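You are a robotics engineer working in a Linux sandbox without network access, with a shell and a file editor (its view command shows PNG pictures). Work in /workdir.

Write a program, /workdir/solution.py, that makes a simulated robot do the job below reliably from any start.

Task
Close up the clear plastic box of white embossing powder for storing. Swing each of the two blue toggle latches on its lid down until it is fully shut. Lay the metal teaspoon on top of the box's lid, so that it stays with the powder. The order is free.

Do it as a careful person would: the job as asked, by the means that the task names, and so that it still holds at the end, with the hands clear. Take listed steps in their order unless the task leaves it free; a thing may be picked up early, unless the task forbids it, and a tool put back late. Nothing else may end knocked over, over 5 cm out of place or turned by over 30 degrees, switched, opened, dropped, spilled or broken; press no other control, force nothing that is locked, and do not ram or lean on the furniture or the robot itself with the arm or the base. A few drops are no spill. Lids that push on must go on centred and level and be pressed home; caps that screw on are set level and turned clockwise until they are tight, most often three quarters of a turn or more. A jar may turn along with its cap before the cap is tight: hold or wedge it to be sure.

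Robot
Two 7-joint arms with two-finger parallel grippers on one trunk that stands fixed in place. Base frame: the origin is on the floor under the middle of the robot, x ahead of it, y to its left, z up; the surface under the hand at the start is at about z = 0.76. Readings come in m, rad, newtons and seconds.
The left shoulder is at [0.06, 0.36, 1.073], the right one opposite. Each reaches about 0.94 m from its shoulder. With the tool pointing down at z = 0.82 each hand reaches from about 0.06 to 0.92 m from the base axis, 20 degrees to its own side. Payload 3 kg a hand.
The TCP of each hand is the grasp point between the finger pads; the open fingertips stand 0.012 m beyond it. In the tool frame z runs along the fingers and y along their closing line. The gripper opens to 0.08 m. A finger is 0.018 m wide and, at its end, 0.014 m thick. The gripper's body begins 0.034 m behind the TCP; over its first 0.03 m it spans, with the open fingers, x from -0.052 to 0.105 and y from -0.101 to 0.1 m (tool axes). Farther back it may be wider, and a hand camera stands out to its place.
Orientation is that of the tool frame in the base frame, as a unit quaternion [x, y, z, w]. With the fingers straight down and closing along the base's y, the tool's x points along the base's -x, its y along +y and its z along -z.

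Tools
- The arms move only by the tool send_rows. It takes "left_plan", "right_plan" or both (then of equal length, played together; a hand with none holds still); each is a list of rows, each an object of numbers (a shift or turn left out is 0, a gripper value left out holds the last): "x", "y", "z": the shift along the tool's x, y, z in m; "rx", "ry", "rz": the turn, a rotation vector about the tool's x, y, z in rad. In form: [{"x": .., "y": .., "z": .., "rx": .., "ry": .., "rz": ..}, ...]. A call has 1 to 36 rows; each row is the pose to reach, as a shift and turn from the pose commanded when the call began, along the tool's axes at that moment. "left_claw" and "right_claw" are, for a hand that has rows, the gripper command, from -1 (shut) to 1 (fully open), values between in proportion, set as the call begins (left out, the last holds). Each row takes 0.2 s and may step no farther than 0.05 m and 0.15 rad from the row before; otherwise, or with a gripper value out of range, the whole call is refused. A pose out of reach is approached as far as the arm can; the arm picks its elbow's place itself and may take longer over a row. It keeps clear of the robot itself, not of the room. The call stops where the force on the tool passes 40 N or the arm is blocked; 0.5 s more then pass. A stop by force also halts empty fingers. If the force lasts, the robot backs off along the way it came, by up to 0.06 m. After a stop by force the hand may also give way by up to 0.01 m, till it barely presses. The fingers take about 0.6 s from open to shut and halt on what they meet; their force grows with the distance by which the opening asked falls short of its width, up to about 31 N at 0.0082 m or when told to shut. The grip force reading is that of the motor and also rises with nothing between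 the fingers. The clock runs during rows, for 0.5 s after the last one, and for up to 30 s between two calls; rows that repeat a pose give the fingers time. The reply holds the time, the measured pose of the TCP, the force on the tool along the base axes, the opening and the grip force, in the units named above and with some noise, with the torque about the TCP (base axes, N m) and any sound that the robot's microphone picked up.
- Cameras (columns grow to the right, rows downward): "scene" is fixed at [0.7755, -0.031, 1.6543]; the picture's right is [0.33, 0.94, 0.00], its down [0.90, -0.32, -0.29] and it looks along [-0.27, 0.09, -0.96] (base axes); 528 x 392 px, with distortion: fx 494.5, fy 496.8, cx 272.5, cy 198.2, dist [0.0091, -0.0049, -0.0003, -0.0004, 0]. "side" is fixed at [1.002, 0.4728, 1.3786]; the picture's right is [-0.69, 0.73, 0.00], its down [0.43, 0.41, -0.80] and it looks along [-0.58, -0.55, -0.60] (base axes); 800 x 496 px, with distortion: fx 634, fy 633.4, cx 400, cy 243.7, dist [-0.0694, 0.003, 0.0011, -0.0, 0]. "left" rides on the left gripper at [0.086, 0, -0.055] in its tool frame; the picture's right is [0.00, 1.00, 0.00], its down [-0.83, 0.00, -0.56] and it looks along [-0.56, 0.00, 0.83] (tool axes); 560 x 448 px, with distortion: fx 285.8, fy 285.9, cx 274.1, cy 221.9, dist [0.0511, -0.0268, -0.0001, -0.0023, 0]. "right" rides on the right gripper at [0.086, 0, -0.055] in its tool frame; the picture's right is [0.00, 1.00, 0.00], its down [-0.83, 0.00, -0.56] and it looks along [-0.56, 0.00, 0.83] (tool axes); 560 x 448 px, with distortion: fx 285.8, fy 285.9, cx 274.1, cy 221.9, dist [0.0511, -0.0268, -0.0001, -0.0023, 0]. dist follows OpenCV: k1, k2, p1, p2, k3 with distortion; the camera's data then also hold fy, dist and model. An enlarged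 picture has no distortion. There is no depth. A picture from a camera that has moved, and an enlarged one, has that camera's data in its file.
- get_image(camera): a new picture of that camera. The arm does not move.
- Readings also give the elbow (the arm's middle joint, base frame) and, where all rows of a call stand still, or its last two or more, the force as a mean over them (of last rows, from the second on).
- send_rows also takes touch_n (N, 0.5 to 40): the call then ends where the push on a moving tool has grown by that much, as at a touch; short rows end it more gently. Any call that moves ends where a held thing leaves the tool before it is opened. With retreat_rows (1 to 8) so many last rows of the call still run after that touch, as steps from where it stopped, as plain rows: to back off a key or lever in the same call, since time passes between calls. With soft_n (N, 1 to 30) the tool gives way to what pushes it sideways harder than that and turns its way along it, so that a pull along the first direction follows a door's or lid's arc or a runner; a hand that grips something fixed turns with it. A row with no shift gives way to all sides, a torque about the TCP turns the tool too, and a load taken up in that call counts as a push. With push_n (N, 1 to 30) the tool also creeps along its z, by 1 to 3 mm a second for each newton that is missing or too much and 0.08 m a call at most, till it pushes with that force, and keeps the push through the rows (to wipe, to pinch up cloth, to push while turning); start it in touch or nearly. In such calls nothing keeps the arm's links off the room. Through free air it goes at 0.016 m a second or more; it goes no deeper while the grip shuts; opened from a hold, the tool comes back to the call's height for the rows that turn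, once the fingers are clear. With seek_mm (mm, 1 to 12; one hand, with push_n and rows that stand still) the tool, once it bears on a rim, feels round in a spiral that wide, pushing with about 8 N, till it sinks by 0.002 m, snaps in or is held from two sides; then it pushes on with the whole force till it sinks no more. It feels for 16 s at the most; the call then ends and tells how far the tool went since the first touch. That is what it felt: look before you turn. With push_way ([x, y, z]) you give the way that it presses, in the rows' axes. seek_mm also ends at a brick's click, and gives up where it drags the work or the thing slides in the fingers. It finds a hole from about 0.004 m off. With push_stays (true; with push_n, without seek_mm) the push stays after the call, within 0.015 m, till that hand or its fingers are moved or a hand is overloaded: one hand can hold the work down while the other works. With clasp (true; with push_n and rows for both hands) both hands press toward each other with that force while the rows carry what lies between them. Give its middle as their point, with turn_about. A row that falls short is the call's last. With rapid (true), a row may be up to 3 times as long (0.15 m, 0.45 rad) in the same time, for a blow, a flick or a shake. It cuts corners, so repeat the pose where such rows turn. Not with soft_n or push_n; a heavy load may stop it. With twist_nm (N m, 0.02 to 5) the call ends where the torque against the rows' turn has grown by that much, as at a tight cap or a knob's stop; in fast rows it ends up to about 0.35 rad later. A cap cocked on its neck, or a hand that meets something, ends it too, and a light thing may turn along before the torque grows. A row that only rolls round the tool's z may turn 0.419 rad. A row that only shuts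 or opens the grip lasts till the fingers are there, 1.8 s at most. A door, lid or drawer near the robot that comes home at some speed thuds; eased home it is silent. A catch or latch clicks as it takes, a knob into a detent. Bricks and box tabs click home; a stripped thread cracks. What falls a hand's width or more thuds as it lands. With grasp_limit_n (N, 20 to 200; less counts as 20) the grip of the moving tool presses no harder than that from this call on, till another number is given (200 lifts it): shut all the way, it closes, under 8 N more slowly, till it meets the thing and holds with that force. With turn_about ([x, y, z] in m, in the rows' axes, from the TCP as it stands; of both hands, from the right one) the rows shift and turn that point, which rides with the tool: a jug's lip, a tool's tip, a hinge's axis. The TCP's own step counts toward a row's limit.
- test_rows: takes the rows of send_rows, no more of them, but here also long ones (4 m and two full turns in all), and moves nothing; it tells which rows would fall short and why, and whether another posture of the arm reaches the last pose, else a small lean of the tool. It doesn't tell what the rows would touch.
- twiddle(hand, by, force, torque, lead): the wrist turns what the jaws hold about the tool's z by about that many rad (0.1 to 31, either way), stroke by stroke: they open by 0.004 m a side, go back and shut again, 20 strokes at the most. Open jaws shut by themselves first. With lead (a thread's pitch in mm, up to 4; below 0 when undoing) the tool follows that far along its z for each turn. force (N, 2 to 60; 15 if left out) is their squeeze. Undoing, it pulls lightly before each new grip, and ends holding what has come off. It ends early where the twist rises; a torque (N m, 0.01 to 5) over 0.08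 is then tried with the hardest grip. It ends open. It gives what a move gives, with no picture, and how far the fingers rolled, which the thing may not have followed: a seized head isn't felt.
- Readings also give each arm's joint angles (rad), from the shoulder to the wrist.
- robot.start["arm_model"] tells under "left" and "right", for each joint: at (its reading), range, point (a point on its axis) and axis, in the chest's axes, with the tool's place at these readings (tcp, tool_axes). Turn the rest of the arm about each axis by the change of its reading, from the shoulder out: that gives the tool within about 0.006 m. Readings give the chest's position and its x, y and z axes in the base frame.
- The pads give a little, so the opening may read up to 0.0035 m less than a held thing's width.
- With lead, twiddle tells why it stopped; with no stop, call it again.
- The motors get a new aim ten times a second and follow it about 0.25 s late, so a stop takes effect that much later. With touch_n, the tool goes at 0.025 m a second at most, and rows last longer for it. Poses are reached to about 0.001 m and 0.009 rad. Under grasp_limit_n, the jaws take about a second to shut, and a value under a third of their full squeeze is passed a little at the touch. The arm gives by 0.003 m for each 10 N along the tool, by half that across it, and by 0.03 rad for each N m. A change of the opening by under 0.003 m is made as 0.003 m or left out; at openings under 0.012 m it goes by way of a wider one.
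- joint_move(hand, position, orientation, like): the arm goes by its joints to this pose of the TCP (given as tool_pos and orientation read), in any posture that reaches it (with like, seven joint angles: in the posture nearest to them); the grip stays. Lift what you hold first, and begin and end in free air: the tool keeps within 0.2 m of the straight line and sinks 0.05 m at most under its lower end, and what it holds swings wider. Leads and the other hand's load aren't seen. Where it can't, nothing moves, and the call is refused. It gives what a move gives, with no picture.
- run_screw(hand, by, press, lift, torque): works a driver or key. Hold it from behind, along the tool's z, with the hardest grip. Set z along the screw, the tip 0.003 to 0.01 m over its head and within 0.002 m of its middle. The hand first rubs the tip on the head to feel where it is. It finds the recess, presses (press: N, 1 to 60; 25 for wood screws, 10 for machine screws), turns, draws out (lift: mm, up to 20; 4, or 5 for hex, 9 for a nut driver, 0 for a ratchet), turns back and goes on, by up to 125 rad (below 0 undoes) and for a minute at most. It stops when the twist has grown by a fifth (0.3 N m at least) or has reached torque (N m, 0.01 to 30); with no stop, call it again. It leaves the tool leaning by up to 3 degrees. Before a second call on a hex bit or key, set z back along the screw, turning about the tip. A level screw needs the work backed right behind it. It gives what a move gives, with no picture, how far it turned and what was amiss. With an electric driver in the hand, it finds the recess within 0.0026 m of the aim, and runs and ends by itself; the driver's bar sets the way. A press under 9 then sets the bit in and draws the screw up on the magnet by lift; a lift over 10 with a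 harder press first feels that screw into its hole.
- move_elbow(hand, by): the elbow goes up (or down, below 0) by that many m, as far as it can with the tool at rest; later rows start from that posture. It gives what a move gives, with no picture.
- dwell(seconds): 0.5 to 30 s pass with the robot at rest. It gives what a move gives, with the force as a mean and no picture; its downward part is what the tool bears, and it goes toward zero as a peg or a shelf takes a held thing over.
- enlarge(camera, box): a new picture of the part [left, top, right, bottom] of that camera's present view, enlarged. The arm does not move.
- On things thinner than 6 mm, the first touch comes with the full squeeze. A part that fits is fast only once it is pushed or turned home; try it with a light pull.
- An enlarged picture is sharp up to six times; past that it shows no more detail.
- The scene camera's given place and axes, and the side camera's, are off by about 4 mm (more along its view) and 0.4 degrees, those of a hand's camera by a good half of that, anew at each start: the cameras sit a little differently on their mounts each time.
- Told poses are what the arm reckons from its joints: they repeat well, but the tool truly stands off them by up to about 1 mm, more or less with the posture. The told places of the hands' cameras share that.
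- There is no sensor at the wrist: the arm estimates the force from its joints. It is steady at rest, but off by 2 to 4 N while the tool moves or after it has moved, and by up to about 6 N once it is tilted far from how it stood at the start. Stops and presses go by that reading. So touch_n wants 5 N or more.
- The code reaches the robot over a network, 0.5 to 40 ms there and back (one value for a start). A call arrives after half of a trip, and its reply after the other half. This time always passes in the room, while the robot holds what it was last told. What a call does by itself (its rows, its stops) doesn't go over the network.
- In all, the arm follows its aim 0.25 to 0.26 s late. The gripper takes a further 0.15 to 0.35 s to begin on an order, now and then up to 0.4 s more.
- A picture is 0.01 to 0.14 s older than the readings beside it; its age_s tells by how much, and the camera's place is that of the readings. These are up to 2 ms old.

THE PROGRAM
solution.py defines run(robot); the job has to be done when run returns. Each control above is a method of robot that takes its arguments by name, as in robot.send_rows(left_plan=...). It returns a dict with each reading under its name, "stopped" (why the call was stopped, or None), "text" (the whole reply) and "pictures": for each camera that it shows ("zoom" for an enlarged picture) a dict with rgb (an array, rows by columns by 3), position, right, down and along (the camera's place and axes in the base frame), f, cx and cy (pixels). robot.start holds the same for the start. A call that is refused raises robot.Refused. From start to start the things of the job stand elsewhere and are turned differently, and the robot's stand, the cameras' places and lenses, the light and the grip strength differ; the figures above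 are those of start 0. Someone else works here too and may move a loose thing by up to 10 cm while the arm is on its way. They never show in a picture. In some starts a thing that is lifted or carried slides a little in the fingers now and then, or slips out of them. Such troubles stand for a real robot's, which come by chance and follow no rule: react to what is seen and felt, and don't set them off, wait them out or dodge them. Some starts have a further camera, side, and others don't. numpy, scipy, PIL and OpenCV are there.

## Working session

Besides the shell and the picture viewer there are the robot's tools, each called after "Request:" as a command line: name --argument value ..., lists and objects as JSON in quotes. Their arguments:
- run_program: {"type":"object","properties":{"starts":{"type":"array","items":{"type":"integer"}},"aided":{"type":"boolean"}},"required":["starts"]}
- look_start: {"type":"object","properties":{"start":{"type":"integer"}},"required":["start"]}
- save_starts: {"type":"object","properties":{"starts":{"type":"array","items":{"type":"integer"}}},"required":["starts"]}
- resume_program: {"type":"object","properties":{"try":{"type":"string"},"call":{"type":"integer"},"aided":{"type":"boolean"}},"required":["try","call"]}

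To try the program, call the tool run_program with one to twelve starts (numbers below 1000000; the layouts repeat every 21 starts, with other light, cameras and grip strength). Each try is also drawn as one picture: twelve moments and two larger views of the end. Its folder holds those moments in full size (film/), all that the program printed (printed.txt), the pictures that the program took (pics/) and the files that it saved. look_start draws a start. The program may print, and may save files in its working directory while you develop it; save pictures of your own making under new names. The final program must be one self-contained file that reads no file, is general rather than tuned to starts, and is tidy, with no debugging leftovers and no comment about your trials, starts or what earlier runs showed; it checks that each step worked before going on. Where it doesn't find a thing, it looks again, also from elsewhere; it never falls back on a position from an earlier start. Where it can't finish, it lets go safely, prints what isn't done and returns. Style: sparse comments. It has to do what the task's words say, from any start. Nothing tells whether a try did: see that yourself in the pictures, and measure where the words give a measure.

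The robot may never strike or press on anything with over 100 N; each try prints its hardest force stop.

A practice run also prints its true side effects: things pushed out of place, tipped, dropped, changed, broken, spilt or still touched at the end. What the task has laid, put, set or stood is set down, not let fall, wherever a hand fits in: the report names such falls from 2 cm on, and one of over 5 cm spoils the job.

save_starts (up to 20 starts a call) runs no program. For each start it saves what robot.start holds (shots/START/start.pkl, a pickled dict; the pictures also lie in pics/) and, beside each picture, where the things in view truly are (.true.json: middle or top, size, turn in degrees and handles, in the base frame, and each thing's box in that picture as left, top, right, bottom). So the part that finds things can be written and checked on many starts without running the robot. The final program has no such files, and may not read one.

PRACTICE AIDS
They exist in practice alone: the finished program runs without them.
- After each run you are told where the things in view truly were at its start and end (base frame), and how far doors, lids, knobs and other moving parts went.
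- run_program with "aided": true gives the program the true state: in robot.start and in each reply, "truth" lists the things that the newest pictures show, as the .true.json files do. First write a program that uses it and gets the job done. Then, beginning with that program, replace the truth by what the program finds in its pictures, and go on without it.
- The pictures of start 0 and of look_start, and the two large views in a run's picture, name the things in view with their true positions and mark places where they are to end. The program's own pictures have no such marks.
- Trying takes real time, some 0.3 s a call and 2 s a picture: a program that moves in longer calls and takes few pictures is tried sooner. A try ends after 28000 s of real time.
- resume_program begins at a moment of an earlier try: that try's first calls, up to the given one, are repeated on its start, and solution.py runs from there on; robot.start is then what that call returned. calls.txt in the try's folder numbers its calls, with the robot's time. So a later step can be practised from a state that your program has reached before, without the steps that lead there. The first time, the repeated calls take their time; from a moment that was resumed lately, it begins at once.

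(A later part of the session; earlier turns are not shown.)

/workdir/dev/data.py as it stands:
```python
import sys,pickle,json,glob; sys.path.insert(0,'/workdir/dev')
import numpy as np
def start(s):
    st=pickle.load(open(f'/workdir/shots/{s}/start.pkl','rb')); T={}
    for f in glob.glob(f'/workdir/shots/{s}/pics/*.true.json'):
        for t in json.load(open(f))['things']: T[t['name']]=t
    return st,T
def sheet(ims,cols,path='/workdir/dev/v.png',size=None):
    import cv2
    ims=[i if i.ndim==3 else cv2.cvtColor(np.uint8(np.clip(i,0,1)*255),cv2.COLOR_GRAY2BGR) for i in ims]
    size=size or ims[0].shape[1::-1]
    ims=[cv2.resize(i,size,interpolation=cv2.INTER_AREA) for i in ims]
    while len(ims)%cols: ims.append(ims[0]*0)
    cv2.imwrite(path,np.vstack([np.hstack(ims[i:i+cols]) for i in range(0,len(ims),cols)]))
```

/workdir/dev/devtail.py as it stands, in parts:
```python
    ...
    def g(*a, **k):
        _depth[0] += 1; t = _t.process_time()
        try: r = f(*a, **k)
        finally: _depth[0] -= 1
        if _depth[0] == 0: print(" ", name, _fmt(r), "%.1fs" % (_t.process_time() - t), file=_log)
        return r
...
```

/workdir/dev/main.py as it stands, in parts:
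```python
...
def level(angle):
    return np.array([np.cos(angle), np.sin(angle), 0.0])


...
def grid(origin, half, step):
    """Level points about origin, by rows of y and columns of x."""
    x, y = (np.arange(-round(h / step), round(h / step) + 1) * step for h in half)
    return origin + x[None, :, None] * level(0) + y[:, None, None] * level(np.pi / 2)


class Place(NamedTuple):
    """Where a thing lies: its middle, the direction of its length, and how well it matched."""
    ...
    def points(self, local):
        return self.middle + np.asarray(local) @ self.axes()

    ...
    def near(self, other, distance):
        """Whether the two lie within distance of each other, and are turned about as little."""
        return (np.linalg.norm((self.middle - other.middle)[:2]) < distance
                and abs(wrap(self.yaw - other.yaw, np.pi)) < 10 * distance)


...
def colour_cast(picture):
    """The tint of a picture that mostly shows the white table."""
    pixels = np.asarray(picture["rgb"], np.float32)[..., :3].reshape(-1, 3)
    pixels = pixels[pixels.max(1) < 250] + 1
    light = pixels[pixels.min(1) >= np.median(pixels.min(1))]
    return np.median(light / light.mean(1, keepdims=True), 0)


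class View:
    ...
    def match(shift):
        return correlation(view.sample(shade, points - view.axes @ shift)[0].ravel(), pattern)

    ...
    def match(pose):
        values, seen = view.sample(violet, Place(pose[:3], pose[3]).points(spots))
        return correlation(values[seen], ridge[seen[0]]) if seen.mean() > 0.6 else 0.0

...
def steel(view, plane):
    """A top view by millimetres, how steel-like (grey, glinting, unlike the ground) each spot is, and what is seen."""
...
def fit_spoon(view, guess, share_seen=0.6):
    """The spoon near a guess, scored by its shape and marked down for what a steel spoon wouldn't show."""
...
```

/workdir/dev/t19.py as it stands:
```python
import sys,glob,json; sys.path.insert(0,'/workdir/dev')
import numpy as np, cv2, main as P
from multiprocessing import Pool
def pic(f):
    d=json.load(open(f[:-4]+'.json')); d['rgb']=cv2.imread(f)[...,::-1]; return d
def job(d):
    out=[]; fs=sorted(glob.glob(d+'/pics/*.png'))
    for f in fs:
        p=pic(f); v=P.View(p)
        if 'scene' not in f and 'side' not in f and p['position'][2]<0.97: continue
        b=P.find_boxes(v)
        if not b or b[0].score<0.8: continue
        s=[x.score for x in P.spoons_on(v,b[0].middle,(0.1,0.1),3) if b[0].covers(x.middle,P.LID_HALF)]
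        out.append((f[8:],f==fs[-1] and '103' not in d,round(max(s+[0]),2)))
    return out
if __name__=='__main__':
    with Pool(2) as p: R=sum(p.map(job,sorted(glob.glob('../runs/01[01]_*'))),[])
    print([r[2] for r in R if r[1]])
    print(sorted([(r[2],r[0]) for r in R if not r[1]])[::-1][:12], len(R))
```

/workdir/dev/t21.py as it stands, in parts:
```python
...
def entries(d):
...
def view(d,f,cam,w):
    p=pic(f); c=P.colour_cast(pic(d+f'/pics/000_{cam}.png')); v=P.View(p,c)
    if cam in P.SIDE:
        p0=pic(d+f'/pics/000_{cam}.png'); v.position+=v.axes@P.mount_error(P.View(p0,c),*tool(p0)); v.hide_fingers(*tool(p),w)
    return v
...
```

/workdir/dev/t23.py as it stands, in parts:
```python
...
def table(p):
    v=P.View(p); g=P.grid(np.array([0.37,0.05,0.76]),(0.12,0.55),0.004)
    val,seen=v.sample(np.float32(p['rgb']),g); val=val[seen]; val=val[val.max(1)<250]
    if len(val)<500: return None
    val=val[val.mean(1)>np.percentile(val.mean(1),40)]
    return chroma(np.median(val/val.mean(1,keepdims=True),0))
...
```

```bash
cd /workdir/runs; sed -n '/find_spoons/,$p' 018_start127/log.txt | cut -c1-190 | head -120
```

```text
  find_spoons (0.3123 0.0283 0.7600 66.4 s0.98) 2.1s
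reaches {'right': (66, array([0., 0., 0.]))} True
move t=26.7 {'claw': 1} r [0.3108 0.026  0.8899] err [-1.5 -2.3 -2.1] w0.0795 F[-0.1  1.4  0. ]  
look right
  find_spoons (0.3187 0.0244 0.7600 65.9 s0.71) 0.9s
move t=29.1 {'claw': 0.0} r [0.317  0.0213 0.8416] err [-0.1  0.5 -0.4] w0.0396 F[-0.5 -0.1  0.3]  
look right
  fit_spoon (0.3181 0.0241 0.7600 66.0 s0.58) 0.0s
move t=32.3 {'step': 0.004, 'touch': 8} r [0.3171 0.0211 0.7916] err [0.  0.3 0.6] w0.0396 F[ 0.1  1.1 -0.4]  
move t=34.2 {'step': 0.002, 'touch': 8} r [0.3167 0.0206 0.7768] err [-0.4 -0.2 -1.2] w0.0396 F[-0.7  0.5  0.3]  
move t=36.5 {'step': 0.0007, 'touch': 6} r [0.3172 0.0216 0.7745] err [0.1 0.8 1. ] w0.0396 F[-0.4  0.2  0.9]  
look right
  fit_spoon (0.3185 0.0251 0.7600 65.5 s0.24) 0.0s
SETBACK the spoon is not where it was
move t=37.9 {} r [0.3162 0.0214 0.8896] err [-1.  -0.2 -0.4] w0.0396 F[ 0.3  0.6 -1.1]  
reaches {'right': (66, array([0., 0., 0.]))} True
move t=39.1 {'claw': 1} r [0.3187 0.0249 0.8917] err [ 0.   0.5 -0.3] w0.0795 F[-1.2  0.5 -0.5]  
look right
  find_spoons (0.3184 0.0242 0.7600 65.8 s0.73) 0.8s
move t=40.9 {'claw': 0.0} r [0.3158 0.0202 0.8419] err [-1.  -0.3 -0.1] w0.0396 F[-0.1  0.  -1.4]  
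look right
  fit_spoon (0.3178 0.0227 0.7600 66.3 s0.60) 0.0s
move t=44.1 {'step': 0.004, 'touch': 8} r [0.3176 0.0204 0.7919] err [ 0.8 -0.1  0.9] w0.0396 F[ 0.2  0.5 -0.2]  
move t=46.1 {'step': 0.002, 'touch': 8} r [0.3164 0.0209 0.7777] err [-0.4  0.4 -0.3] w0.0396 F[-0.4  0.1  0.3]  
move t=48.1 {'step': 0.0007, 'touch': 6} r [0.3167 0.0201 0.7737] err [-0.1 -0.4  0.2] w0.0396 F[-0.3  0.7  1.1]  
look right
  fit_spoon (0.3181 0.0242 0.7600 65.4 s0.26) 0.1s
SETBACK the spoon is not where it was
move t=49.5 {} r [0.3176 0.0196 0.889 ] err [ 0.9 -0.5 -1. ] w0.0396 F[ 0.4  0.4 -0.1]  
reaches {'right': (246, array([0., 0., 0.]))} False
reaches {'right': (426, array([0., 0., 0.]))} True
move t=50.8 {'claw': 1} r [0.3183 0.0245 0.8929] err [-0.1  0.3  0.9] w0.0795 F[-0.5  0.1  0.9]  
look right
  find_spoons (0.3186 0.0244 0.7600 65.9 s0.72) 0.7s
move t=52.5 {'claw': 0.0} r [0.3159 0.0204 0.8417] err [-1.1 -0.4 -0.3] w0.0396 F[ 1.  -0.8  1.1]  
look right
  fit_spoon (0.3180 0.0230 0.7600 66.4 s0.59) 0.0s
move t=55.7 {'step': 0.004, 'touch': 8} r [0.3176 0.0216 0.7908] err [ 0.6  0.8 -0.2] w0.0396 F[0.6 0.4 0.4]  
move t=57.6 {'step': 0.002, 'touch': 8} r [0.3171 0.0204 0.7781] err [ 0.1 -0.4  0.1] w0.0396 F[-0.2  1.4 -0.1]  
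move t=59.5 {'step': 0.0007, 'touch': 6} r [0.3163 0.0201 0.7733] err [-0.7 -0.7 -0.2] w0.0396 F[0.7 0.3 0. ]  
look right
  fit_spoon (0.3186 0.0253 0.7600 65.4 s0.23) 0.1s
SETBACK the spoon is not where it was
move t=61.0 {} r [0.3175 0.0208 0.8901] err [1.2 0.7 0.1] w0.0396 F[ 0.7  1.3 -0.2]  
reaches {'right': (246, array([0., 0., 0.]))} False
reaches {'right': (426, array([0., 0., 0.]))} True
move t=62.3 {'claw': 1} r [0.3183 0.0248 0.8922] err [-0.3  0.4  0.2] w0.0795 F[-0.3  0.5 -0.5]  
look right
  find_spoons (0.3184 0.0240 0.7600 65.8 s0.71) 0.7s
move t=64.5 {'claw': 0.0} r [0.3172 0.0197 0.8421] err [ 0.4 -0.7  0.1] w0.0396 F[-0.4  0.5  0. ]  
look right
  fit_spoon (0.3180 0.0225 0.7600 66.4 s0.60) 0.0s
move t=67.7 {'step': 0.004, 'touch': 8} r [0.317  0.021  0.7916] err [0.2 0.6 0.6] w0.0396 F[-0.1  0.5 -0.3]  
move t=69.6 {'step': 0.002, 'touch': 8} r [0.3164 0.0201 0.7776] err [-0.4 -0.3 -0.4] w0.0396 F[-1.1 -0.4  0. ]  
move t=71.3 {'step': 0.0007, 'touch': 6} r [0.317  0.0206 0.7738] err [0.2 0.2 0.3] w0.0396 F[-0.6  0.2  0.4]  
look right
  fit_spoon (0.3184 0.0247 0.7600 65.4 s0.26) 0.1s
SETBACK the spoon is not where it was
move t=72.8 {} r [0.3168 0.0198 0.8889] err [-0.2 -0.8 -1.1] w0.0396 F[ 1.2  0.  -0.4]  
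move t=76.8 {'claw': 1} l [0.5001 0.4802 1.0009] err [0.1 0.2 0.9] w0.0798 F[ 3.  -1.7 -2.2] r [ 0.4992 -0.4799  0.9995] err [-0.8  0.1 -0.5] w0.0795 F[-0.7  0.2 -0.7]  
look scene
  find_spoons (0.3122 0.0282 0.7600 66.4 s0.98) 2.2s
reaches {'right': (66, array([0.2, 0. , 0. ]))} True
move t=83.1 {'claw': 1} r [0.3107 0.0284 0.8973] err [ 0.6 -0.8  0.7] w0.0795 F[-0.3  1.6 -0.1]  
look right
  find_spoons (0.3182 0.0248 0.7600 65.9 s0.75) 0.9s
move t=86.3 {'claw': -0.5} r [0.3141 0.0228 0.8465] err [-0.3  0.7 -0.1] w0.0201 F[-0.7  0.7 -0.2]  
look right
  fit_spoon (0.3164 0.0217 0.7600 65.0 s0.54) 0.1s
move t=89.5 {'step': 0.004, 'touch': 8} r [0.3142 0.0227 0.7955] err [-0.2  0.6 -0.1] w0.0201 F[-0.5  1.3  1. ]  
move t=91.4 {'step': 0.002, 'touch': 8} r [0.3145 0.0221 0.7832] err [ 0.1 -0.   0.6] w0.0201 F[-1.3  0.7  0.8]  
move t=93.5 {'step': 0.0007, 'touch': 6} r [0.3142 0.0222 0.7775] err [-0.2  0.1 -0.6] w0.0201 F[-0.9  0.9  0.1]  
look right
  fit_spoon (0.3169 0.0253 0.7600 64.7 s0.29) 0.1s
SETBACK the spoon is not where it was
move t=95.0 {} r [0.3138 0.0203 0.8902] err [-0.4 -1.9  0.2] w0.0201 F[-1.3  0.2 -0.2]  
reaches {'right': (66, array([0.2, 0. , 0. ]))} True
move t=96.5 {'claw': 1} r [0.316  0.0268 0.897 ] err [-0.   1.   0.4] w0.0801 F[-0.7  0.6 -0.4]  
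look right
  find_spoons (0.3183 0.0244 0.7600 66.1 s0.74) 0.9s
move t=98.9 {'claw': -0.5} r [0.3146 0.0213 0.846 ] err [ 0.1 -0.4 -0.6] w0.0195 F[-0.1  0.5  0.2]  
look right
  fit_spoon (0.3163 0.0214 0.7600 65.9 s0.51) 0.0s
move t=102.1 {'step': 0.004, 'touch': 8} r [0.3146 0.0221 0.7956] err [0.1 0.4 0. ] w0.0195 F[-0.9 -0.4  0.4]  
move t=104.0 {'step': 0.002, 'touch': 8} r [0.3147 0.0217 0.7823] err [ 0.2 -0.  -0.3] w0.0195 F[-1.2 -0.7  0.6]  
move t=105.9 {'step': 0.0007, 'touch': 6} r [0.3151 0.0217 0.7785] err [ 0.6 -0.   0.4] w0.0195 F[-1.1  0.2  0.8]  
look right
  fit_spoon (0.3171 0.0253 0.7600 65.1 s0.30) 0.0s
SETBACK the spoon is not where it was
move t=107.3 {} r [0.3155 0.0209 0.8896] err [ 0.4 -0.8 -0.4] w0.0195 F[ 0.3  0.9 -1.2]  
reaches {'right': (66, array([-0.2,  0. ,  0. ]))} True
move t=108.8 {'claw': 1} r [0.3196 0.0237 0.8972] err [-0.9  0.3  0.6] w0.0798 F[ 0.7 -0.1 -0.8]  
look right
  find_spoons (0.3187 0.0237 0.7600 65.7 s0.72) 0.7s
move t=111.1 {'claw': -0.5} r [0.3192 0.0188 0.8462] err [ 0.  -0.2 -0.4] w0.0201 F[-1.3  0.7 -0.4]  
look right
  fit_spoon (0.3172 0.0204 0.7600 66.6 s0.58) 0.0s
move t=114.3 {'step': 0.004, 'touch': 8} r [0.3194 0.0196 0.7952] err [ 0.2  0.6 -0.4] w0.0201 F[-1.4  0.3  0.3]  
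move t=116.2 {'step': 0.002, 'touch': 8} r [0.3192 0.0187 0.7824] err [ 0.  -0.3 -0.2] w0.0201 F[0.4 0.6 0.4]  
move t=118.1 {'step': 0.0007, 'touch': 6} r [0.3192 0.0189 0.779 ] err [ 0.  -0.1  0.9] w0.0201 F[2.  0.7 1. ]  
look right
  fit_spoon (0.3177 0.0234 0.7600 65.7 s0.33) 0.1s
move t=119.4 {'claw': -1} r [0.3192 0.0188 0.779 ] err [ 0.  -0.1  0. ] w0.0054 F[1.9 0.5 1.1]  
SETBACK stopped in row 6 (right hand): the held thing left the tool; the commanded pose 
move t=121.1 {} r [0.3194 0.0189 0.865 ] err [ 0.2  0.1 -0.6] w0.0000 F[ 0.6  0.3 -1.6] stopped in row 6 (right hand): the held thing left the tool; the commanded pose is now the 
SETBACK the spoon slipped out
move t=121.8 {} r [0.3198 0.0185 0.8896] err [ 0.4 -0.4 -0.4] w0.0000 F[-1.1  0.2 -0.6]  
reaches {'right': (65, array([0., 0., 0.]))} True
move t=123.3 {'claw': 1} r [0.3186 0.0196 0.8921] err [-0.8  0.7  0.1] w0.0792 F[ 0.5  0.7 -1.1]  
look right
  find_spoons (0.3070 0.0174 0.7600 64.0 s0.71) 0.7s
move t=125.0 {'claw': 0.0} r [0.3052 0.0128 0.8421] err [-0.1 -1.   0.1] w0.0402 F[-0.6  1.2 -0.6]  
look right
  fit_spoon (0.3052 0.0165 0.7600 62.9 s0.59) 0.0s
move t=128.3 {'step': 0.004, 'touch': 8} r [0.3055 0.0141 0.7913] err [0.2 0.3 0.3] w0.0402 F[ 0.5  0.1 -0.9]  
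move t=130.2 {'step': 0.002, 'touch': 8} r [0.3054 0.0138 0.7777] err [ 0.1  0.  -0.3] w0.0402 F[-1.1  0.4 -0.6]  
move t=132.1 {'step': 0.0007, 'touch': 6} r [0.3051 0.0138 0.773 ] err [-0.2  0.  -0.5] w0.0402 F[-0.3  1.1  0.1]  
look right
  fit_spoon (0.3040 0.0192 0.7600 65.0 s0.31) 0.1s
move t=133.4 {'claw': -1} r [0.3052 0.0139 0.773 ] err [0.1 0.1 0. ] w0.0048 F[-0.6  0.9 -0.5]  
```

```bash
cd /workdir/runs; for s in 126 129 130; do echo == $s; grep -B3 -A6 "left the tool" 018_start$s/log.txt | grep -v "^look\|^reaches" | cut -c1-170; done
```

```text
== 126
  fit_spoon (0.3483 -0.0749 0.7600 158.2 s0.89) 0.0s
move t=36.2 {'claw': -1} l [ 0.3525 -0.0767  0.7733] err [0.1 0.  0.1] w0.0051 F[0.3 0.4 0.4]  
SETBACK stopped in row 6 (left hand): the held thing left the tool; the commanded pose i
move t=37.7 {} l [ 0.3522 -0.0763  0.8505] err [-0.3  0.4 -9.4] w0.0000 F[ 0.1 -1.   0.1] stopped in row 6 (left hand): the held thing left the tool; the commanded pose i
SETBACK the spoon slipped out
move t=38.6 {} l [ 0.3525 -0.0759  0.8899] err [ 0.3  0.4 -0.1] w0.0000 F[ 1.2  0.  -1.4]  
move t=39.8 {'claw': 1} l [ 0.3518 -0.0764  0.8924] err [-0.4 -0.1  0.4] w0.0797 F[ 1.   0.4 -0.7]  
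  find_spoons (0.3746 -0.0865 0.7600 158.3 s0.92) 0.8s
--
  fit_spoon (0.3751 -0.0871 0.7600 158.2 s0.90) 0.0s
move t=50.4 {'claw': -1} l [ 0.3781 -0.0882  0.7734] err [0.  0.  0.1] w0.0051 F[ 1.5  1.3 -0.4]  
SETBACK stopped in row 6 (left hand): the held thing left the tool; the commanded pose i
move t=52.4 {} l [ 0.3778 -0.0875  0.8602] err [-0.3  0.7  0.3] w0.0000 F[ 0.1  0.2 -0.8] stopped in row 6 (left hand): the held thing left the tool; the commanded pose i
SETBACK the spoon slipped out
move t=53.1 {} l [ 0.3779 -0.0872  0.8894] err [ 0.1  0.3 -0.6] w0.0000 F[-0.1  0.1  0. ]  
move t=54.4 {'claw': 1} l [ 0.3771 -0.0879  0.893 ] err [-0.7 -0.4  1. ] w0.0794 F[ 0.  -0.7 -0.3]  
  find_spoons (0.4669 -0.1216 0.7600 158.2 s0.86) 0.8s
== 129
  fit_spoon (0.3510 0.1201 0.7600 140.3 s0.75) 0.1s
move t=51.0 {'claw': -1} r [0.3502 0.121  0.7729] err [0.1 0.  0. ] w0.0056 F[-0.3  1.2 -0.7]  
SETBACK stopped in row 6 (right hand): the held thing left the tool; the commanded pose 
move t=52.4 {} r [0.3507 0.1202 0.8473] err [  0.5  -0.8 -13.1] w0.0000 F[-0.3  1.1 -3.4] stopped in row 6 (right hand): the held thing left the tool; the commanded pose 
SETBACK the spoon slipped out
move t=53.3 {} r [0.3507 0.1201 0.8902] err [ 0.  -0.1  0.2] w0.0000 F[ 1.3  0.4 -1. ]  
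move t=54.5 {'claw': 1} r [0.3503 0.1207 0.892 ] err [-0.4  0.5  0. ] w0.0796 F[-0.1  0.8 -1.6]  
  find_spoons (0.3603 0.1164 0.7600 138.1 s0.94) 0.9s
== 130
  fit_spoon (0.3230 -0.0637 0.7600 77.5 s0.84) 0.0s
move t=37.7 {'claw': -1} l [ 0.322  -0.0673  0.7747] err [-0.1  0.   0. ] w0.0055 F[ 0.6  0.3 -0.4]  
SETBACK stopped in row 5 (left hand): the held thing left the tool; the commanded pose i
move t=39.1 {} l [ 0.3216 -0.0671  0.8431] err [ -0.4   0.2 -17.9] w0.0000 F[ 0.2  2.  -1.4] stopped in row 5 (left hand): the held thing left the tool; the commanded pos
SETBACK the spoon slipped out
move t=40.0 {} l [ 0.3214 -0.067   0.8909] err [-0.2  0.1  0.9] w0.0000 F[0.3 0.4 0.3]  
move t=41.3 {'claw': 1} l [ 0.3216 -0.067   0.8918] err [ 0.   0.1 -0.2] w0.0799 F[ 0.5  1.4 -0.1]  
  find_spoons (0.3176 -0.0756 0.7600 79.4 s0.93) 0.8s
```

```bash
cd /workdir/runs/018_start127; ls pics | head -60; cat ../../dev/t21.py; cat ../../dev/sh.py
```

```text
000_left.json
000_left.png
000_right.json
000_right.png
000_scene.json
000_scene.png
000_side.json
000_side.png
003_left.json
003_left.png
004_right.json
004_right.png
007_left.json
007_left.png
008_right.json
008_right.png
016_left.json
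016_left.png
017_right.json
017_right.png
020_scene.json
020_scene.png
024_right.json
024_right.png
026_right.json
026_right.png
031_right.json
031_right.png
036_right.json
036_right.png
038_right.json
038_right.png
043_right.json
043_right.png
049_right.json
049_right.png
051_right.json
051_right.png
056_right.json
056_right.png
062_right.json
062_right.png
064_right.json
064_right.png
069_right.json
069_right.png
073_scene.json
073_scene.png
077_right.json
077_right.png
079_right.json
079_right.png
084_right.json
084_right.png
089_right.json
089_right.png
091_right.json
091_right.png
096_right.json
096_right.png
from t19 import *
import re
def tool(p):
    ax=np.column_stack([p[k] for k in ('right','down','along')]); C=np.array([[0,1,0],[-0.8290,0,-0.5592],[-0.5592,0,0.8290]]).T
    R=ax@C.T; return np.array(p['position'])-R@[0.086,0,-0.055],R
def entries(d):
    "pictures of a run with the log lines that follow them"
    fs=[f for f in sorted(glob.glob(d+'/pics/*.png')) if '/000_' not in f]; L=open(d+'/log.txt').read().split('\n')
    idx=[i for i,l in enumerate(L) if l.startswith('look')]; out=[]; k=0
    for i in idx:
        cam=L[i].split()[1]
        while k<len(fs) and not fs[k].endswith(cam+'.png'): k+=1
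        if k>=len(fs): break
        w=next((float(re.findall(r'w(0\.\d+)',l)[0]) for l in L[i::-1] if l.startswith('move')),0.08)
        out.append((fs[k],cam,w,L[i+1])); k+=1
    return out
def view(d,f,cam,w):
    p=pic(f); c=P.colour_cast(pic(d+f'/pics/000_{cam}.png')); v=P.View(p,c)
    if cam in P.SIDE:
        p0=pic(d+f'/pics/000_{cam}.png'); v.position+=v.axes@P.mount_error(P.View(p0,c),*tool(p0)); v.hide_fingers(*tool(p),w)
    return v
def job(d):
    out=[]; rng=np.random.default_rng(0)
    for f,cam,w,l in entries(d)[:60]:
        m=re.match(r'  fit_spoon \((\S+) (\S+) (\S+) (\S+) s(\S+)\)',l)
        if not m: continue
        x,y,z,a,s=map(float,m.groups()); g=P.Place(np.array([x,y,z]),np.radians(a)); v=view(d,f,cam,w)
        t=P.fit_spoon(v,g,0.35); neg=[]
        for _ in range(8):
            q=P.Place(g.middle+P.level(rng.uniform(0,7))*rng.uniform(0.02,0.06),g.yaw+rng.normal()*0.2)
            r=P.fit_spoon(v,q,0.35); neg.append(r.score if r.near(q,0.012) else -1)
        out.append((f[8:],round(v.position[2]-z,3),s,round(t.score,2),round(max(neg),2)))
    return out
if __name__=='__main__':
    with Pool(2) as p: R=sum(p.map(job,sorted(glob.glob('../runs/01[014]_*'))),[])
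    for r in sorted(R,key=lambda r:r[3])[:16]: print(*r)
    print(np.sort([r[4] for r in R])[::-1][:20],len(R))
import sys; sys.path.insert(0,'/workdir/dev')
from data import *; import cv2
cols=int(sys.argv[1]); sheet([cv2.imread(f) for f in sys.argv[2:]],cols)
```

```bash
cd /workdir/runs/018_start127/pics; python ../../../dev/sh.py 2 024_right.png 026_right.png 031_right.png 084_right.png; head -20 ../../../dev/t19.py; cat ../../../dev/data.py
```

```text
import sys,glob,json; sys.path.insert(0,'/workdir/dev')
import numpy as np, cv2, main as P
from multiprocessing import Pool
def pic(f):
    d=json.load(open(f[:-4]+'.json')); d['rgb']=cv2.imread(f)[...,::-1]; return d
def job(d):
    out=[]; fs=sorted(glob.glob(d+'/pics/*.png'))
    for f in fs:
        p=pic(f); v=P.View(p)
        if 'scene' not in f and 'side' not in f and p['position'][2]<0.97: continue
        b=P.find_boxes(v)
        if not b or b[0].score<0.8: continue
        s=[x.score for x in P.spoons_on(v,b[0].middle,(0.1,0.1),3) if b[0].covers(x.middle,P.LID_HALF)]
        out.append((f[8:],f==fs[-1] and '103' not in d,round(max(s+[0]),2)))
    return out
if __name__=='__main__':
    with Pool(2) as p: R=sum(p.map(job,sorted(glob.glob('../runs/01[01]_*'))),[])
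    print([r[2] for r in R if r[1]])
    print(sorted([(r[2],r[0]) for r in R if not r[1]])[::-1][:12], len(R))
import sys,pickle,json,glob; sys.path.insert(0,'/workdir/dev')
import numpy as np
def start(s):
    st=pickle.load(open(f'/workdir/shots/{s}/start.pkl','rb')); T={}
    for f in glob.glob(f'/workdir/shots/{s}/pics/*.true.json'):
        for t in json.load(open(f))['things']: T[t['name']]=t
    return st,T
def sheet(ims,cols,path='/workdir/dev/v.png',size=None):
    import cv2
    ims=[i if i.ndim==3 else cv2.cvtColor(np.uint8(np.clip(i,0,1)*255),cv2.COLOR_GRAY2BGR) for i in ims]
    size=size or ims[0].shape[1::-1]
    ims=[cv2.resize(i,size,interpolation=cv2.INTER_AREA) for i in ims]
    while len(ims)%cols: ims.append(ims[0]*0)
    cv2.imwrite(path,np.vstack([np.hstack(ims[i:i+cols]) for i in range(0,len(ims),cols)]))
```

View /workdir/dev/v.png

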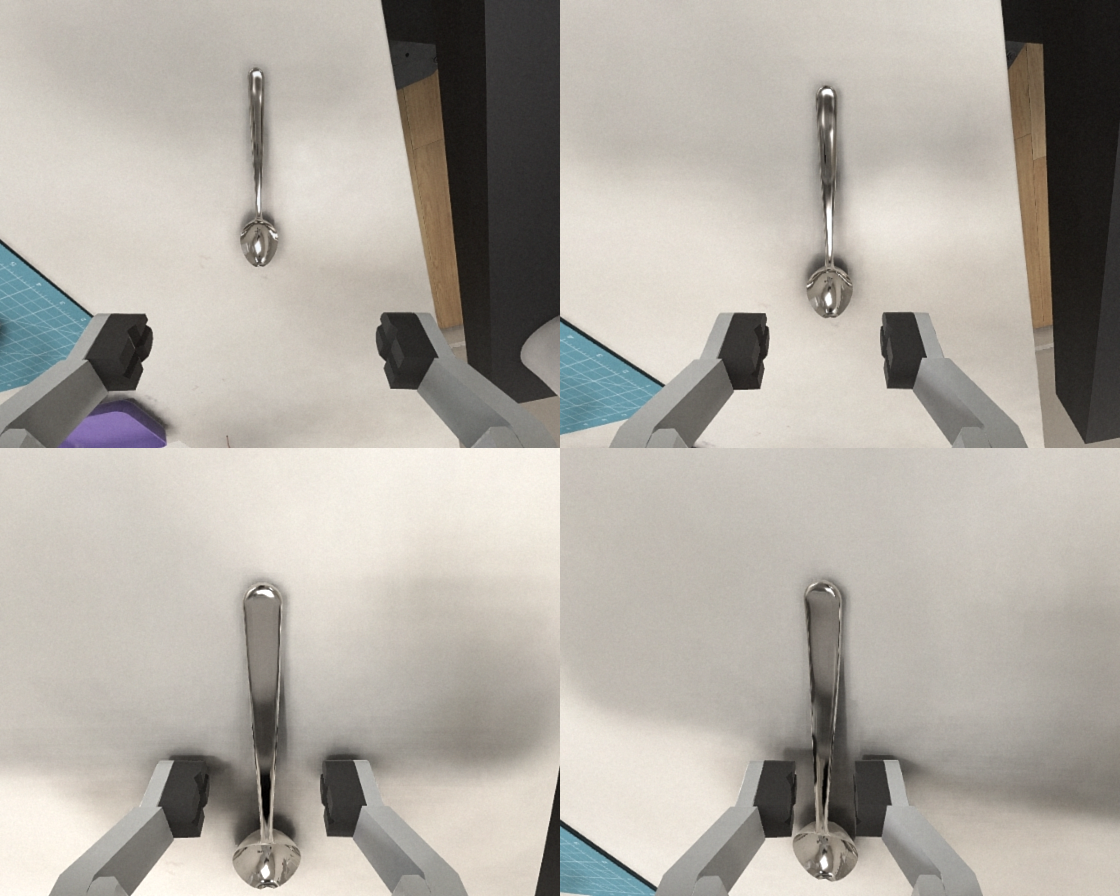

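```bash
cd /workdir/dev; cat > t25.py <<'E'
from t21 import *
from data import sheet
d='../runs/018_start127'
print({c:P.colour_cast(pic(d+f'/pics/000_{c}.png')) for c in ('left','right','scene','side')})
ims=[]
for f,cam,w,l in entries(d)[7:11]:
    print(f,cam,w,l, P.colour_cast(pic(f)))
    v=view(d,f,cam,w); g=P.Place(np.array([0.318,0.025,0.76]),np.radians(66))
    around = P.grid(np.zeros(3), (0.11, 0.05), 0.001); around[..., 2] = np.interp(around[..., 0], [-0.07, 0.015], [0.004, 0.012])
    top,layer,seen=P.steel(v,g.points(around)); ims+=[np.uint8(np.clip(top,0,255))[...,::-1].copy(),layer]
sheet(ims,2,size=(552,252))
E
python t25.py; cp v.png v2.png; python sh.py 2 ../runs/018_start127/pics/000_right.png ../runs/018_start127/pics/000_left.png; mv v.png v3.png
```

```text
{'left': array([1.0473684 , 1.0042919 , 0.94857144], dtype=float32), 'right': array([0.95760596, 1.0190024 , 1.0353982 ], dtype=float32), 'scene': array([1.0687162, 1.0035398, 0.9270833], dtype=float32), 'side': array([1.057187  , 1.0014144 , 0.94153845], dtype=float32)}
../runs/018_start127/pics/024_right.png right 0.0795   find_spoons (0.3187 0.0244 0.7600 65.9 s0.71) 0.9s [1.0348259  1.0047393  0.96056783]
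../runs/018_start127/pics/026_right.png right 0.0396   fit_spoon (0.3181 0.0241 0.7600 66.0 s0.58) 0.0s [1.0354391 1.0047393 0.9598214]
../runs/018_start127/pics/031_right.png right 0.0396   fit_spoon (0.3185 0.0251 0.7600 65.5 s0.24) 0.0s [1.0344827  1.0048543  0.96069866]
../runs/018_start127/pics/036_right.png right 0.0795   find_spoons (0.3184 0.0242 0.7600 65.8 s0.73) 0.8s [1.0344828 1.0045662 0.9608177]
```

View /workdir/dev/v2.png

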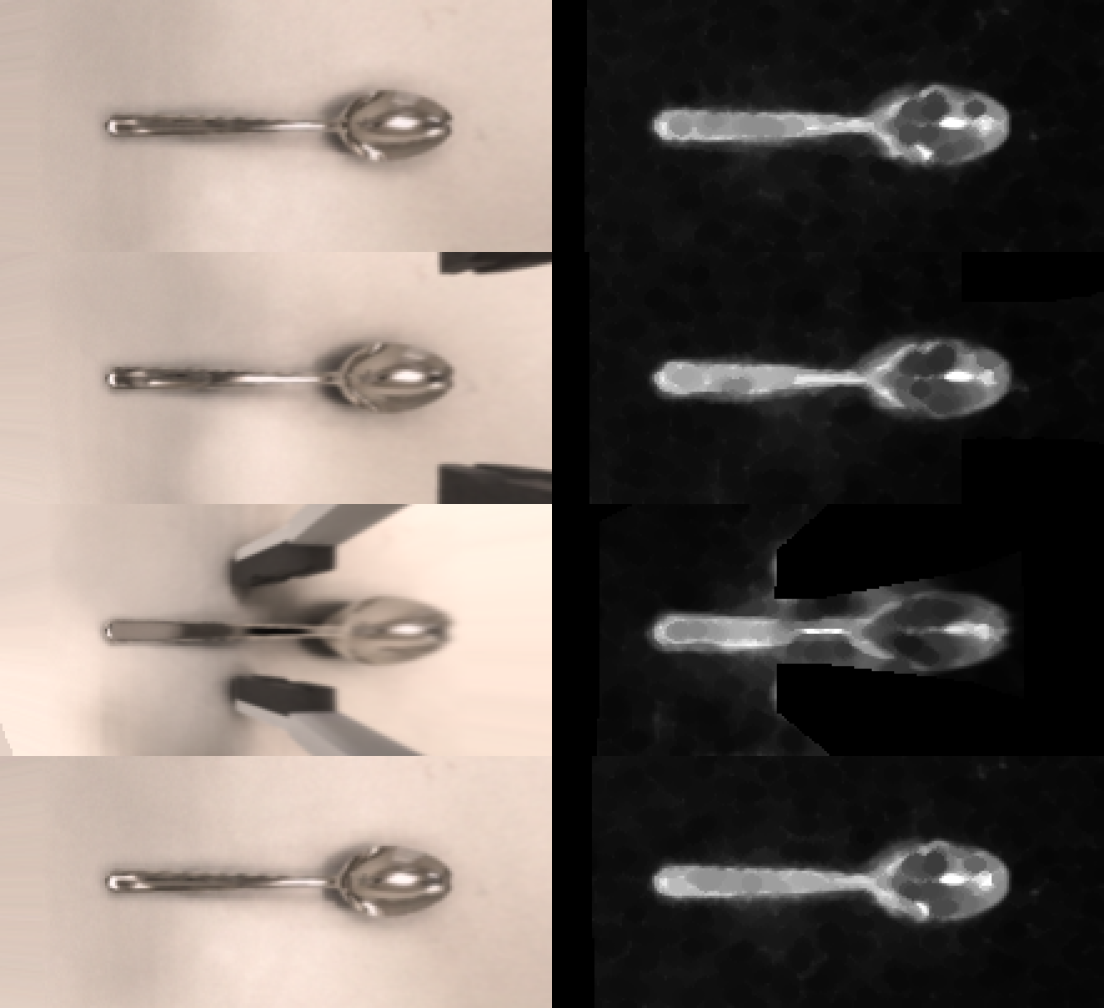

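View /workdir/dev/v3.png

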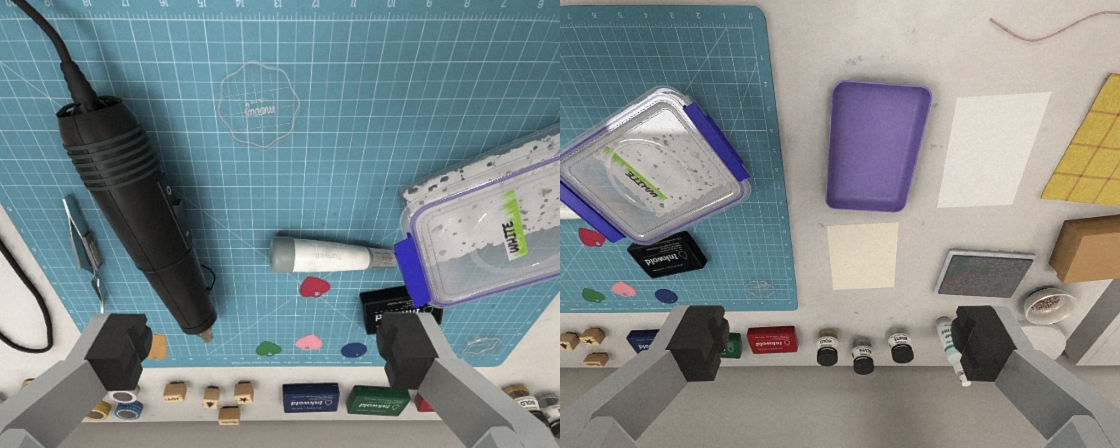

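```bash
cd /workdir/dev; cat > t26.py <<'E'
from t21 import *
def px(p):
    x=cv2.blur(np.asarray(p['rgb'],np.float32),(3,3))[::2,::2].reshape(-1,3); return x[x.max(1)<250]+1
def e0(p): return P.colour_cast(p)
def mk(ch,q):
    def e(p):
        x=px(p); x=x[np.ptp(x,axis=1)<ch*x.max(1)]; l=x[x.min(1)>=np.percentile(x.min(1),q)]
        return np.median(l/l.mean(1,keepdims=True),0)
    return e
def mode(p,bw=0.02,pw=2):
    x=px(p); t=x/x.mean(1,keepdims=True); w=(x.min(1)/255)**pw
    H,a,b=np.histogram2d(t[:,0]-t[:,2],t[:,1],bins=(61,41),range=((-0.305,0.305),(0.8975,1.1025)),weights=w)
    H=cv2.GaussianBlur(H,(0,0),1.0); i,j=np.unravel_index(H.argmax(),H.shape); d=(a[i]+a[i+1])/2; g=(b[j]+b[j+1])/2
    return np.array([(3-g+d)/2,g,(3-g-d)/2])
E={'old':e0,'.25/50':mk(.25,50),'.25/75':mk(.25,75),'.2/50':mk(.2,50),'.2/75':mk(.2,75),'.3/85':mk(.3,85),'1/90':mk(1,90),'mode':mode}
def job(d):
    try: en=entries(d)
    except Exception: return []
    out=[]
    for cam in P.SIDE:
        fs=[f for f,c,w,l in en if c==cam and 'fit_spoon' in l and ' 0.7600' in l]
        if not fs: continue
        ref=e0(pic(fs[0])); p=pic(d+f'/pics/000_{cam}.png')
        out.append((d[8:],cam,ref[0]-ref[2],[(e(p)[0]-e(p)[2])-(ref[0]-ref[2]) for e in E.values()]))
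    return out
if __name__=='__main__':
    with Pool(2) as p: R=sum(p.map(job,sorted(glob.glob('../runs/01[0168]_*'))),[])
    np.set_printoptions(precision=3,suppress=True,linewidth=150)
    print(list(E)); A=np.array([r[3] for r in R])
    for r in sorted(R,key=lambda r:-np.abs(r[3]).max())[:10]: print(r[0],r[1],round(r[2],3),np.array(r[3]))
    print('ref range',np.sort([r[2] for r in R])); print('max',np.abs(A).max(0)); print('rms',np.sqrt((A**2).mean(0)))
E
python t26.py
```

```text
['old', '.25/50', '.25/75', '.2/50', '.2/75', '.3/85', '1/90', 'mode']
018_start127 right 0.076 [-0.153 -0.03  -0.018 -0.03  -0.018 -0.015 -0.018 -0.016]
016_start114 left 0.268 [ 0.001 -0.001 -0.003 -0.101 -0.072 -0.005 -0.005  0.002]
016_start113 right 0.035 [-0.051 -0.007 -0.003 -0.006 -0.003 -0.001 -0.002  0.005]
011_start111 left 0.081 [-0.021 -0.021 -0.027 -0.021 -0.028 -0.03  -0.031 -0.021]
011_start103 right 0.008 [-0.029 -0.009 -0.007 -0.009 -0.007 -0.006 -0.007 -0.008]
018_start134 right 0.064 [-0.028 -0.005 -0.    -0.005 -0.     0.002  0.001  0.006]
016_start103 right 0.006 [-0.027 -0.007 -0.005 -0.007 -0.005 -0.004 -0.004 -0.006]
011_start106 left 0.054 [-0.004 -0.004 -0.016 -0.004 -0.016 -0.021 -0.022 -0.004]
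010_start101 right 0.058 [-0.016 -0.018 -0.02  -0.018 -0.02  -0.02  -0.02  -0.018]
018_start128 left 0.182 [-0.008 -0.008 -0.013 -0.009 -0.015 -0.016 -0.018 -0.012]
ref range [-0.055 -0.027 -0.019 -0.007  0.005  0.006  0.008  0.009  0.019  0.021  0.035  0.036  0.037  0.04   0.04   0.04   0.04   0.044  0.054  0.057  0.057
  0.058  0.064  0.068  0.073  0.076  0.077  0.08   0.081  0.083  0.084  0.09   0.092  0.094  0.104  0.109  0.123  0.123  0.125  0.137  0.182  0.201
  0.224  0.268]
max [0.153 0.03  0.027 0.101 0.072 0.03  0.031 0.021]
rms [0.026 0.008 0.009 0.017 0.014 0.011 0.011 0.007]
```

```bash
cd /workdir/dev; cp main.py main_v2.py; python - <<'E'
s=open('main.py').read()
s=s.replace('''    """The tint of a picture that mostly shows the white table."""''','''    """The tint of a picture whose lightest things, such as the table, are white."""''')
s=s.replace("light = pixels[pixels.min(1) >= np.median(pixels.min(1))]","light = pixels[pixels.min(1) >= np.percentile(pixels.min(1), 85)]")
open('main.py','w').write(s)
E
cat > t27.py <<'E'
from t21 import *
_cl=P.climb; last=[0]
def cl(*a):
    r=_cl(*a); last[0]=r[1]; return r
P.climb=cl
def job(d):
    out=[]; rng=np.random.default_rng(0)
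    for f,cam,w,l in entries(d)[:60]:
        m=re.match(r'  fit_spoon \((\S+) (\S+) (\S+) (\S+) s(\S+)\)',l)
        if not m: continue
        x,y,z,a,s=map(float,m.groups()); g=P.Place(np.array([x,y,z]),np.radians(a)); v=view(d,f,cam,w)
        t=P.fit_spoon(v,g,0.35); raw=last[0]; neg=[]
        for _ in range(8):
            q=P.Place(g.middle+P.level(rng.uniform(0,7))*rng.uniform(0.02,0.06),g.yaw+rng.normal()*0.2)
            r=P.fit_spoon(v,q,0.35); neg.append((r.score,last[0]) if r.near(q,0.012) else (-1,-1))
        out.append((f[8:],round(v.position[2]-z,3),s,round(t.score,2),round(raw,2),*np.round(np.max(neg,0),2)))
    return out
if __name__=='__main__':
    with Pool(2) as p: R=sum(p.map(job,sorted(glob.glob('../runs/01[01468]_*'))),[])
    for r in sorted(R,key=lambda r:r[3])[:22]: print(*r)
    print('raw pos',np.sort([r[4] for r in R])[:25]); print('neg',np.sort([r[5] for r in R])[::-1][:20],len(R)); print('neg raw',np.sort([r[6] for r in R])[::-1][:20])
E
python t27.py
```

```text
011_start105/pics/026_left.png 0.114 -0.8 -0.85 0.21 -1 -1
018_start129/pics/031_right.png 0.068 -0.67 -0.64 0.46 -0.69 0.47
018_start132/pics/031_left.png 0.066 -0.59 -0.62 0.33 -0.6 0.23
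018_start123/pics/031_right.png 0.068 -0.91 -0.37 0.43 -0.35 0.4
016_start120/pics/033_right.png 0.066 -0.23 -0.24 0.52 -0.87 0.0
010_start100/pics/026_right.png 0.109 0.05 0.07 0.52 -0.84 0.31
014_start2/pics/163_right.png 0.067 0.48 0.48 0.48 -1 -1
014_start2/pics/199_right.png 0.065 0.48 0.49 0.49 -0.17 0.26
014_start2/pics/114_right.png 0.066 0.52 0.5 0.5 -0.99 0.0
014_start2/pics/175_right.png 0.067 0.5 0.5 0.5 -0.45 0.35
014_start2/pics/187_right.png 0.067 0.49 0.5 0.5 -0.42 0.27
011_start108/pics/031_right.png 0.069 0.58 0.54 0.7 -1.0 0.02
016_start121/pics/033_right.png 0.069 0.65 0.65 0.69 0.41 0.51
018_start127/pics/122_right.png 0.065 0.31 0.67 0.68 -0.71 0.07
018_start127/pics/056_right.png 0.065 0.23 0.68 0.72 -1.0 0.0
014_start2/pics/169_right.png 0.135 0.7 0.69 0.69 -0.0 0.22
018_start124/pics/031_right.png 0.072 0.68 0.69 0.69 0.49 0.51
018_start127/pics/031_right.png 0.067 0.24 0.7 0.74 0.15 0.47
011_start111/pics/051_right.png 0.073 0.72 0.71 0.73 0.15 0.4
014_start2/pics/157_right.png 0.135 0.72 0.71 0.71 0.22 0.49
018_start127/pics/043_right.png 0.066 0.26 0.71 0.73 -0.92 0.0
018_start127/pics/069_right.png 0.066 0.26 0.71 0.72 -1.0 -0.2
raw pos [0.21 0.33 0.43 0.46 0.48 0.49 0.5  0.5  0.5  0.52 0.52 0.68 0.69 0.69
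 0.69 0.7  0.71 0.72 0.72 0.73 0.73 0.73 0.73 0.73 0.73]
neg [0.54 0.52 0.49 0.41 0.4  0.37 0.35 0.32 0.28 0.26 0.25 0.23 0.22 0.22
 0.22 0.21 0.2  0.19 0.18 0.17] 138
neg raw [0.75 0.74 0.72 0.66 0.64 0.63 0.59 0.59 0.58 0.55 0.55 0.55 0.54 0.53
 0.51 0.51 0.51 0.5  0.49 0.48]
```

```bash
cd /workdir/runs; for d in 0*; do [ -f $d/log.txt ] && grep -B2 "^move.*left the tool" $d/log.txt | grep "^move" | cut -c1-125 | sed "s/^/$d /"; done | head -50
```

```text
011_start111 move t=35.9 {'claw': -1} l [ 0.2614 -0.2298  0.7731] err [ 0.   0.1 -0.1] w0.0049 F[-1.2  0.1 -0.6]  
011_start111 move t=37.6 {} l [ 0.2612 -0.2295  0.8607] err [-0.2  0.3  0.7] w0.0049 F[ 0.4  0.6 -1.8]  
011_start111 move t=40.5 {'step': 0.025} l [ 0.5037 -0.0884  0.859 ] err [-176.9 -103.5   -1. ] w0.0000 F[-0.4  1.  -0.6] stopped in row 1
011_start111 move t=58.6 {'claw': -1} r [ 0.4862 -0.1711  0.7735] err [ 0.3 -0.3  0.1] w0.0053 F[ 0.7  0.6 -0.9]  
011_start111 move t=59.9 {} r [ 0.4865 -0.1713  0.8327] err [  0.3  -0.2 -27.3] w0.0000 F[-0.8  1.1 -0.3] stopped in row 5 (right hand): t
011_start111 move t=74.8 {'claw': -1} r [ 0.4936 -0.1683  0.7761] err [ 0.  -0.1  0.1] w0.0049 F[-0.2  1.4 -0.6]  
011_start111 move t=76.7 {} r [ 0.4934 -0.1679  0.8603] err [-0.2  0.4  0.3] w0.0000 F[0.8 1.  0.6] stopped in row 6 (right hand): the hel
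016_start113 move t=38.9 {'claw': -1} r [0.3011 0.0751 0.7738] err [-0.5  0.7  0.1] w0.0057 F[2.1 0.9 0.4]  
016_start113 move t=40.3 {} r [0.3008 0.0744 0.8366] err [ -0.3  -0.7 -23.9] w0.0000 F[ 2.9 -1.9 -0.4] stopped in row 5 (right hand): the 
016_start122 move t=42.6 {} r [0.2924 0.1428 0.8607] err [ 0.  -0.1 -0. ] w0.0053 F[-2.  -0.8 -0.5]  
016_start122 move t=44.2 {'step': 0.025} r [0.4215 0.118  0.86  ] err [-259.2   50.3   -0.7] w0.0000 F[-3. -1.  0.] stopped in row 6 (righ
018_start126 move t=36.2 {'claw': -1} l [ 0.3525 -0.0767  0.7733] err [0.1 0.  0.1] w0.0051 F[0.3 0.4 0.4]  
018_start126 move t=37.7 {} l [ 0.3522 -0.0763  0.8505] err [-0.3  0.4 -9.4] w0.0000 F[ 0.1 -1.   0.1] stopped in row 6 (left hand): the h
018_start126 move t=50.4 {'claw': -1} l [ 0.3781 -0.0882  0.7734] err [0.  0.  0.1] w0.0051 F[ 1.5  1.3 -0.4]  
018_start126 move t=52.4 {} l [ 0.3778 -0.0875  0.8602] err [-0.3  0.7  0.3] w0.0000 F[ 0.1  0.2 -0.8] stopped in row 6 (left hand): the h
018_start127 move t=119.4 {'claw': -1} r [0.3192 0.0188 0.779 ] err [ 0.  -0.1  0. ] w0.0054 F[1.9 0.5 1.1]  
018_start127 move t=121.1 {} r [0.3194 0.0189 0.865 ] err [ 0.2  0.1 -0.6] w0.0000 F[ 0.6  0.3 -1.6] stopped in row 6 (right hand): the he
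018_start127 move t=133.4 {'claw': -1} r [0.3052 0.0139 0.773 ] err [0.1 0.1 0. ] w0.0048 F[-0.6  0.9 -0.5]  
018_start127 move t=135.3 {} r [0.3051 0.0132 0.861 ] err [-0.1 -0.7 -0. ] w0.0000 F[-0.9  1.1 -1.2] stopped in row 6 (right hand): the he
018_start129 move t=51.0 {'claw': -1} r [0.3502 0.121  0.7729] err [0.1 0.  0. ] w0.0056 F[-0.3  1.2 -0.7]  
018_start129 move t=52.4 {} r [0.3507 0.1202 0.8473] err [  0.5  -0.8 -13.1] w0.0000 F[-0.3  1.1 -3.4] stopped in row 6 (right hand): the 
018_start130 move t=37.7 {'claw': -1} l [ 0.322  -0.0673  0.7747] err [-0.1  0.   0. ] w0.0055 F[ 0.6  0.3 -0.4]  
018_start130 move t=39.1 {} l [ 0.3216 -0.0671  0.8431] err [ -0.4   0.2 -17.9] w0.0000 F[ 0.2  2.  -1.4] stopped in row 5 (left hand): th
```

```bash
cd /workdir/runs; for d in 014_* 015_* 017_*; do echo == $d; grep -v Setback $d/printed.txt | cut -c1-170; done
```

```text
== 014_start2
(0, -0.15, 0, 0.02) spoon local [ 0.    -0.151] z 0.770 yaw -0 tilt 0 | box off [-0.    -0.001]
  -> OK 71s spoon local [0.003 0.001] z 0.826 yaw 1 tilt 0 | box off [-0.    -0.001]
(0, -0.12, 0, 0.02) spoon local [ 0.002 -0.122] z 0.770 yaw -1 tilt 0 | box off [-0.    -0.001]
  -> OK 36s spoon local [ 0.004 -0.001] z 0.826 yaw -1 tilt 5 | box off [-0.    -0.001]
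Traceback (most recent call last):
  File "solution.py", line 775, in run
    grip = persist(rig, "spoon", lambda v: find_spoons(v, box), att, None if first else box); first = False
  File "solution.py", line 484, in persist
== 015_start4
(0, -0.105, 0, 0.02) spoon local [-0.004 -0.105] z 0.770 yaw -2 tilt 0 | box off [ 0.    -0.001]
  -> OK 36s spoon local [-0.003 -0.001] z 0.826 yaw 1 tilt 0 | box off [ 0.    -0.001]
(0, -0.15, 90, 0.02) spoon local [-0.003 -0.147] z 0.769 yaw -88 tilt 2 | box off [ 0.    -0.001]
  -> OK 36s spoon local [-0.004 -0.001] z 0.826 yaw -1 tilt 0 | box off [ 0.    -0.001]
(0.02, -0.14, 45, 0.02) spoon local [ 0.018 -0.144] z 0.769 yaw 44 tilt 13 | box off [ 0.    -0.001]
  -> OK 56s spoon local [ 0.002 -0.006] z 0.826 yaw -4 tilt 18 | box off [ 0.    -0.001]
(0, -0.095, 0, 0.086) spoon local [ 0.006 -0.094] z 0.770 yaw 2 tilt 18 | box off [ 0.    -0.001]
  -> OK 36s spoon local [ 0.003 -0.   ] z 0.826 yaw 0 tilt 18 | box off [ 0.    -0.001]
(0, -0.085, 10, 0.086) spoon local [ 0.002 -0.08 ] z 0.805 yaw 41 tilt 34 | box off [ 0.    -0.001]
  -> FAILED 16 attempts failed 643s spoon local [ 0.002 -0.08 ] z 0.805 yaw 41 tilt 34 | box off [ 0.    -0.001]
== 017_start5
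drop e=0.010 yaw 13 -> [ 0.006 -0.081] z0.805 yaw 22 tilt 42
   nudged -> [-0.012 -0.085] z0.770 yaw 15 tilt 13
Traceback (most recent call last):
  File "solution.py", line 797, in run
    grip = persist(rig, "spoon", lambda v: find_spoons(v, box), att, Place(c, np.radians(s["yaw"])))
  File "solution.py", line 488, in persist
    return attempt(guess)
  File "solution.py", line 791, in att
    if count[0] > 6: raise RuntimeError("no pick")
                     ^^^^^^^^^^^^^^^^^^^^^^^^^^^^^
RuntimeError: no pick
== 017_start7
drop e=0.018 yaw 19 -> [-0.014 -0.071] z0.770 yaw -2 tilt 13
Traceback (most recent call last):
  File "solution.py", line 797, in run
    grip = persist(rig, "spoon", lambda v: find_spoons(v, box), att, Place(c, np.radians(s["yaw"])))
  File "solution.py", line 488, in persist
    return attempt(guess)
  File "solution.py", line 791, in att
    if count[0] > 6: raise RuntimeError("no pick")
                     ^^^^^^^^^^^^^^^^^^^^^^^^^^^^^
RuntimeError: no pick
```

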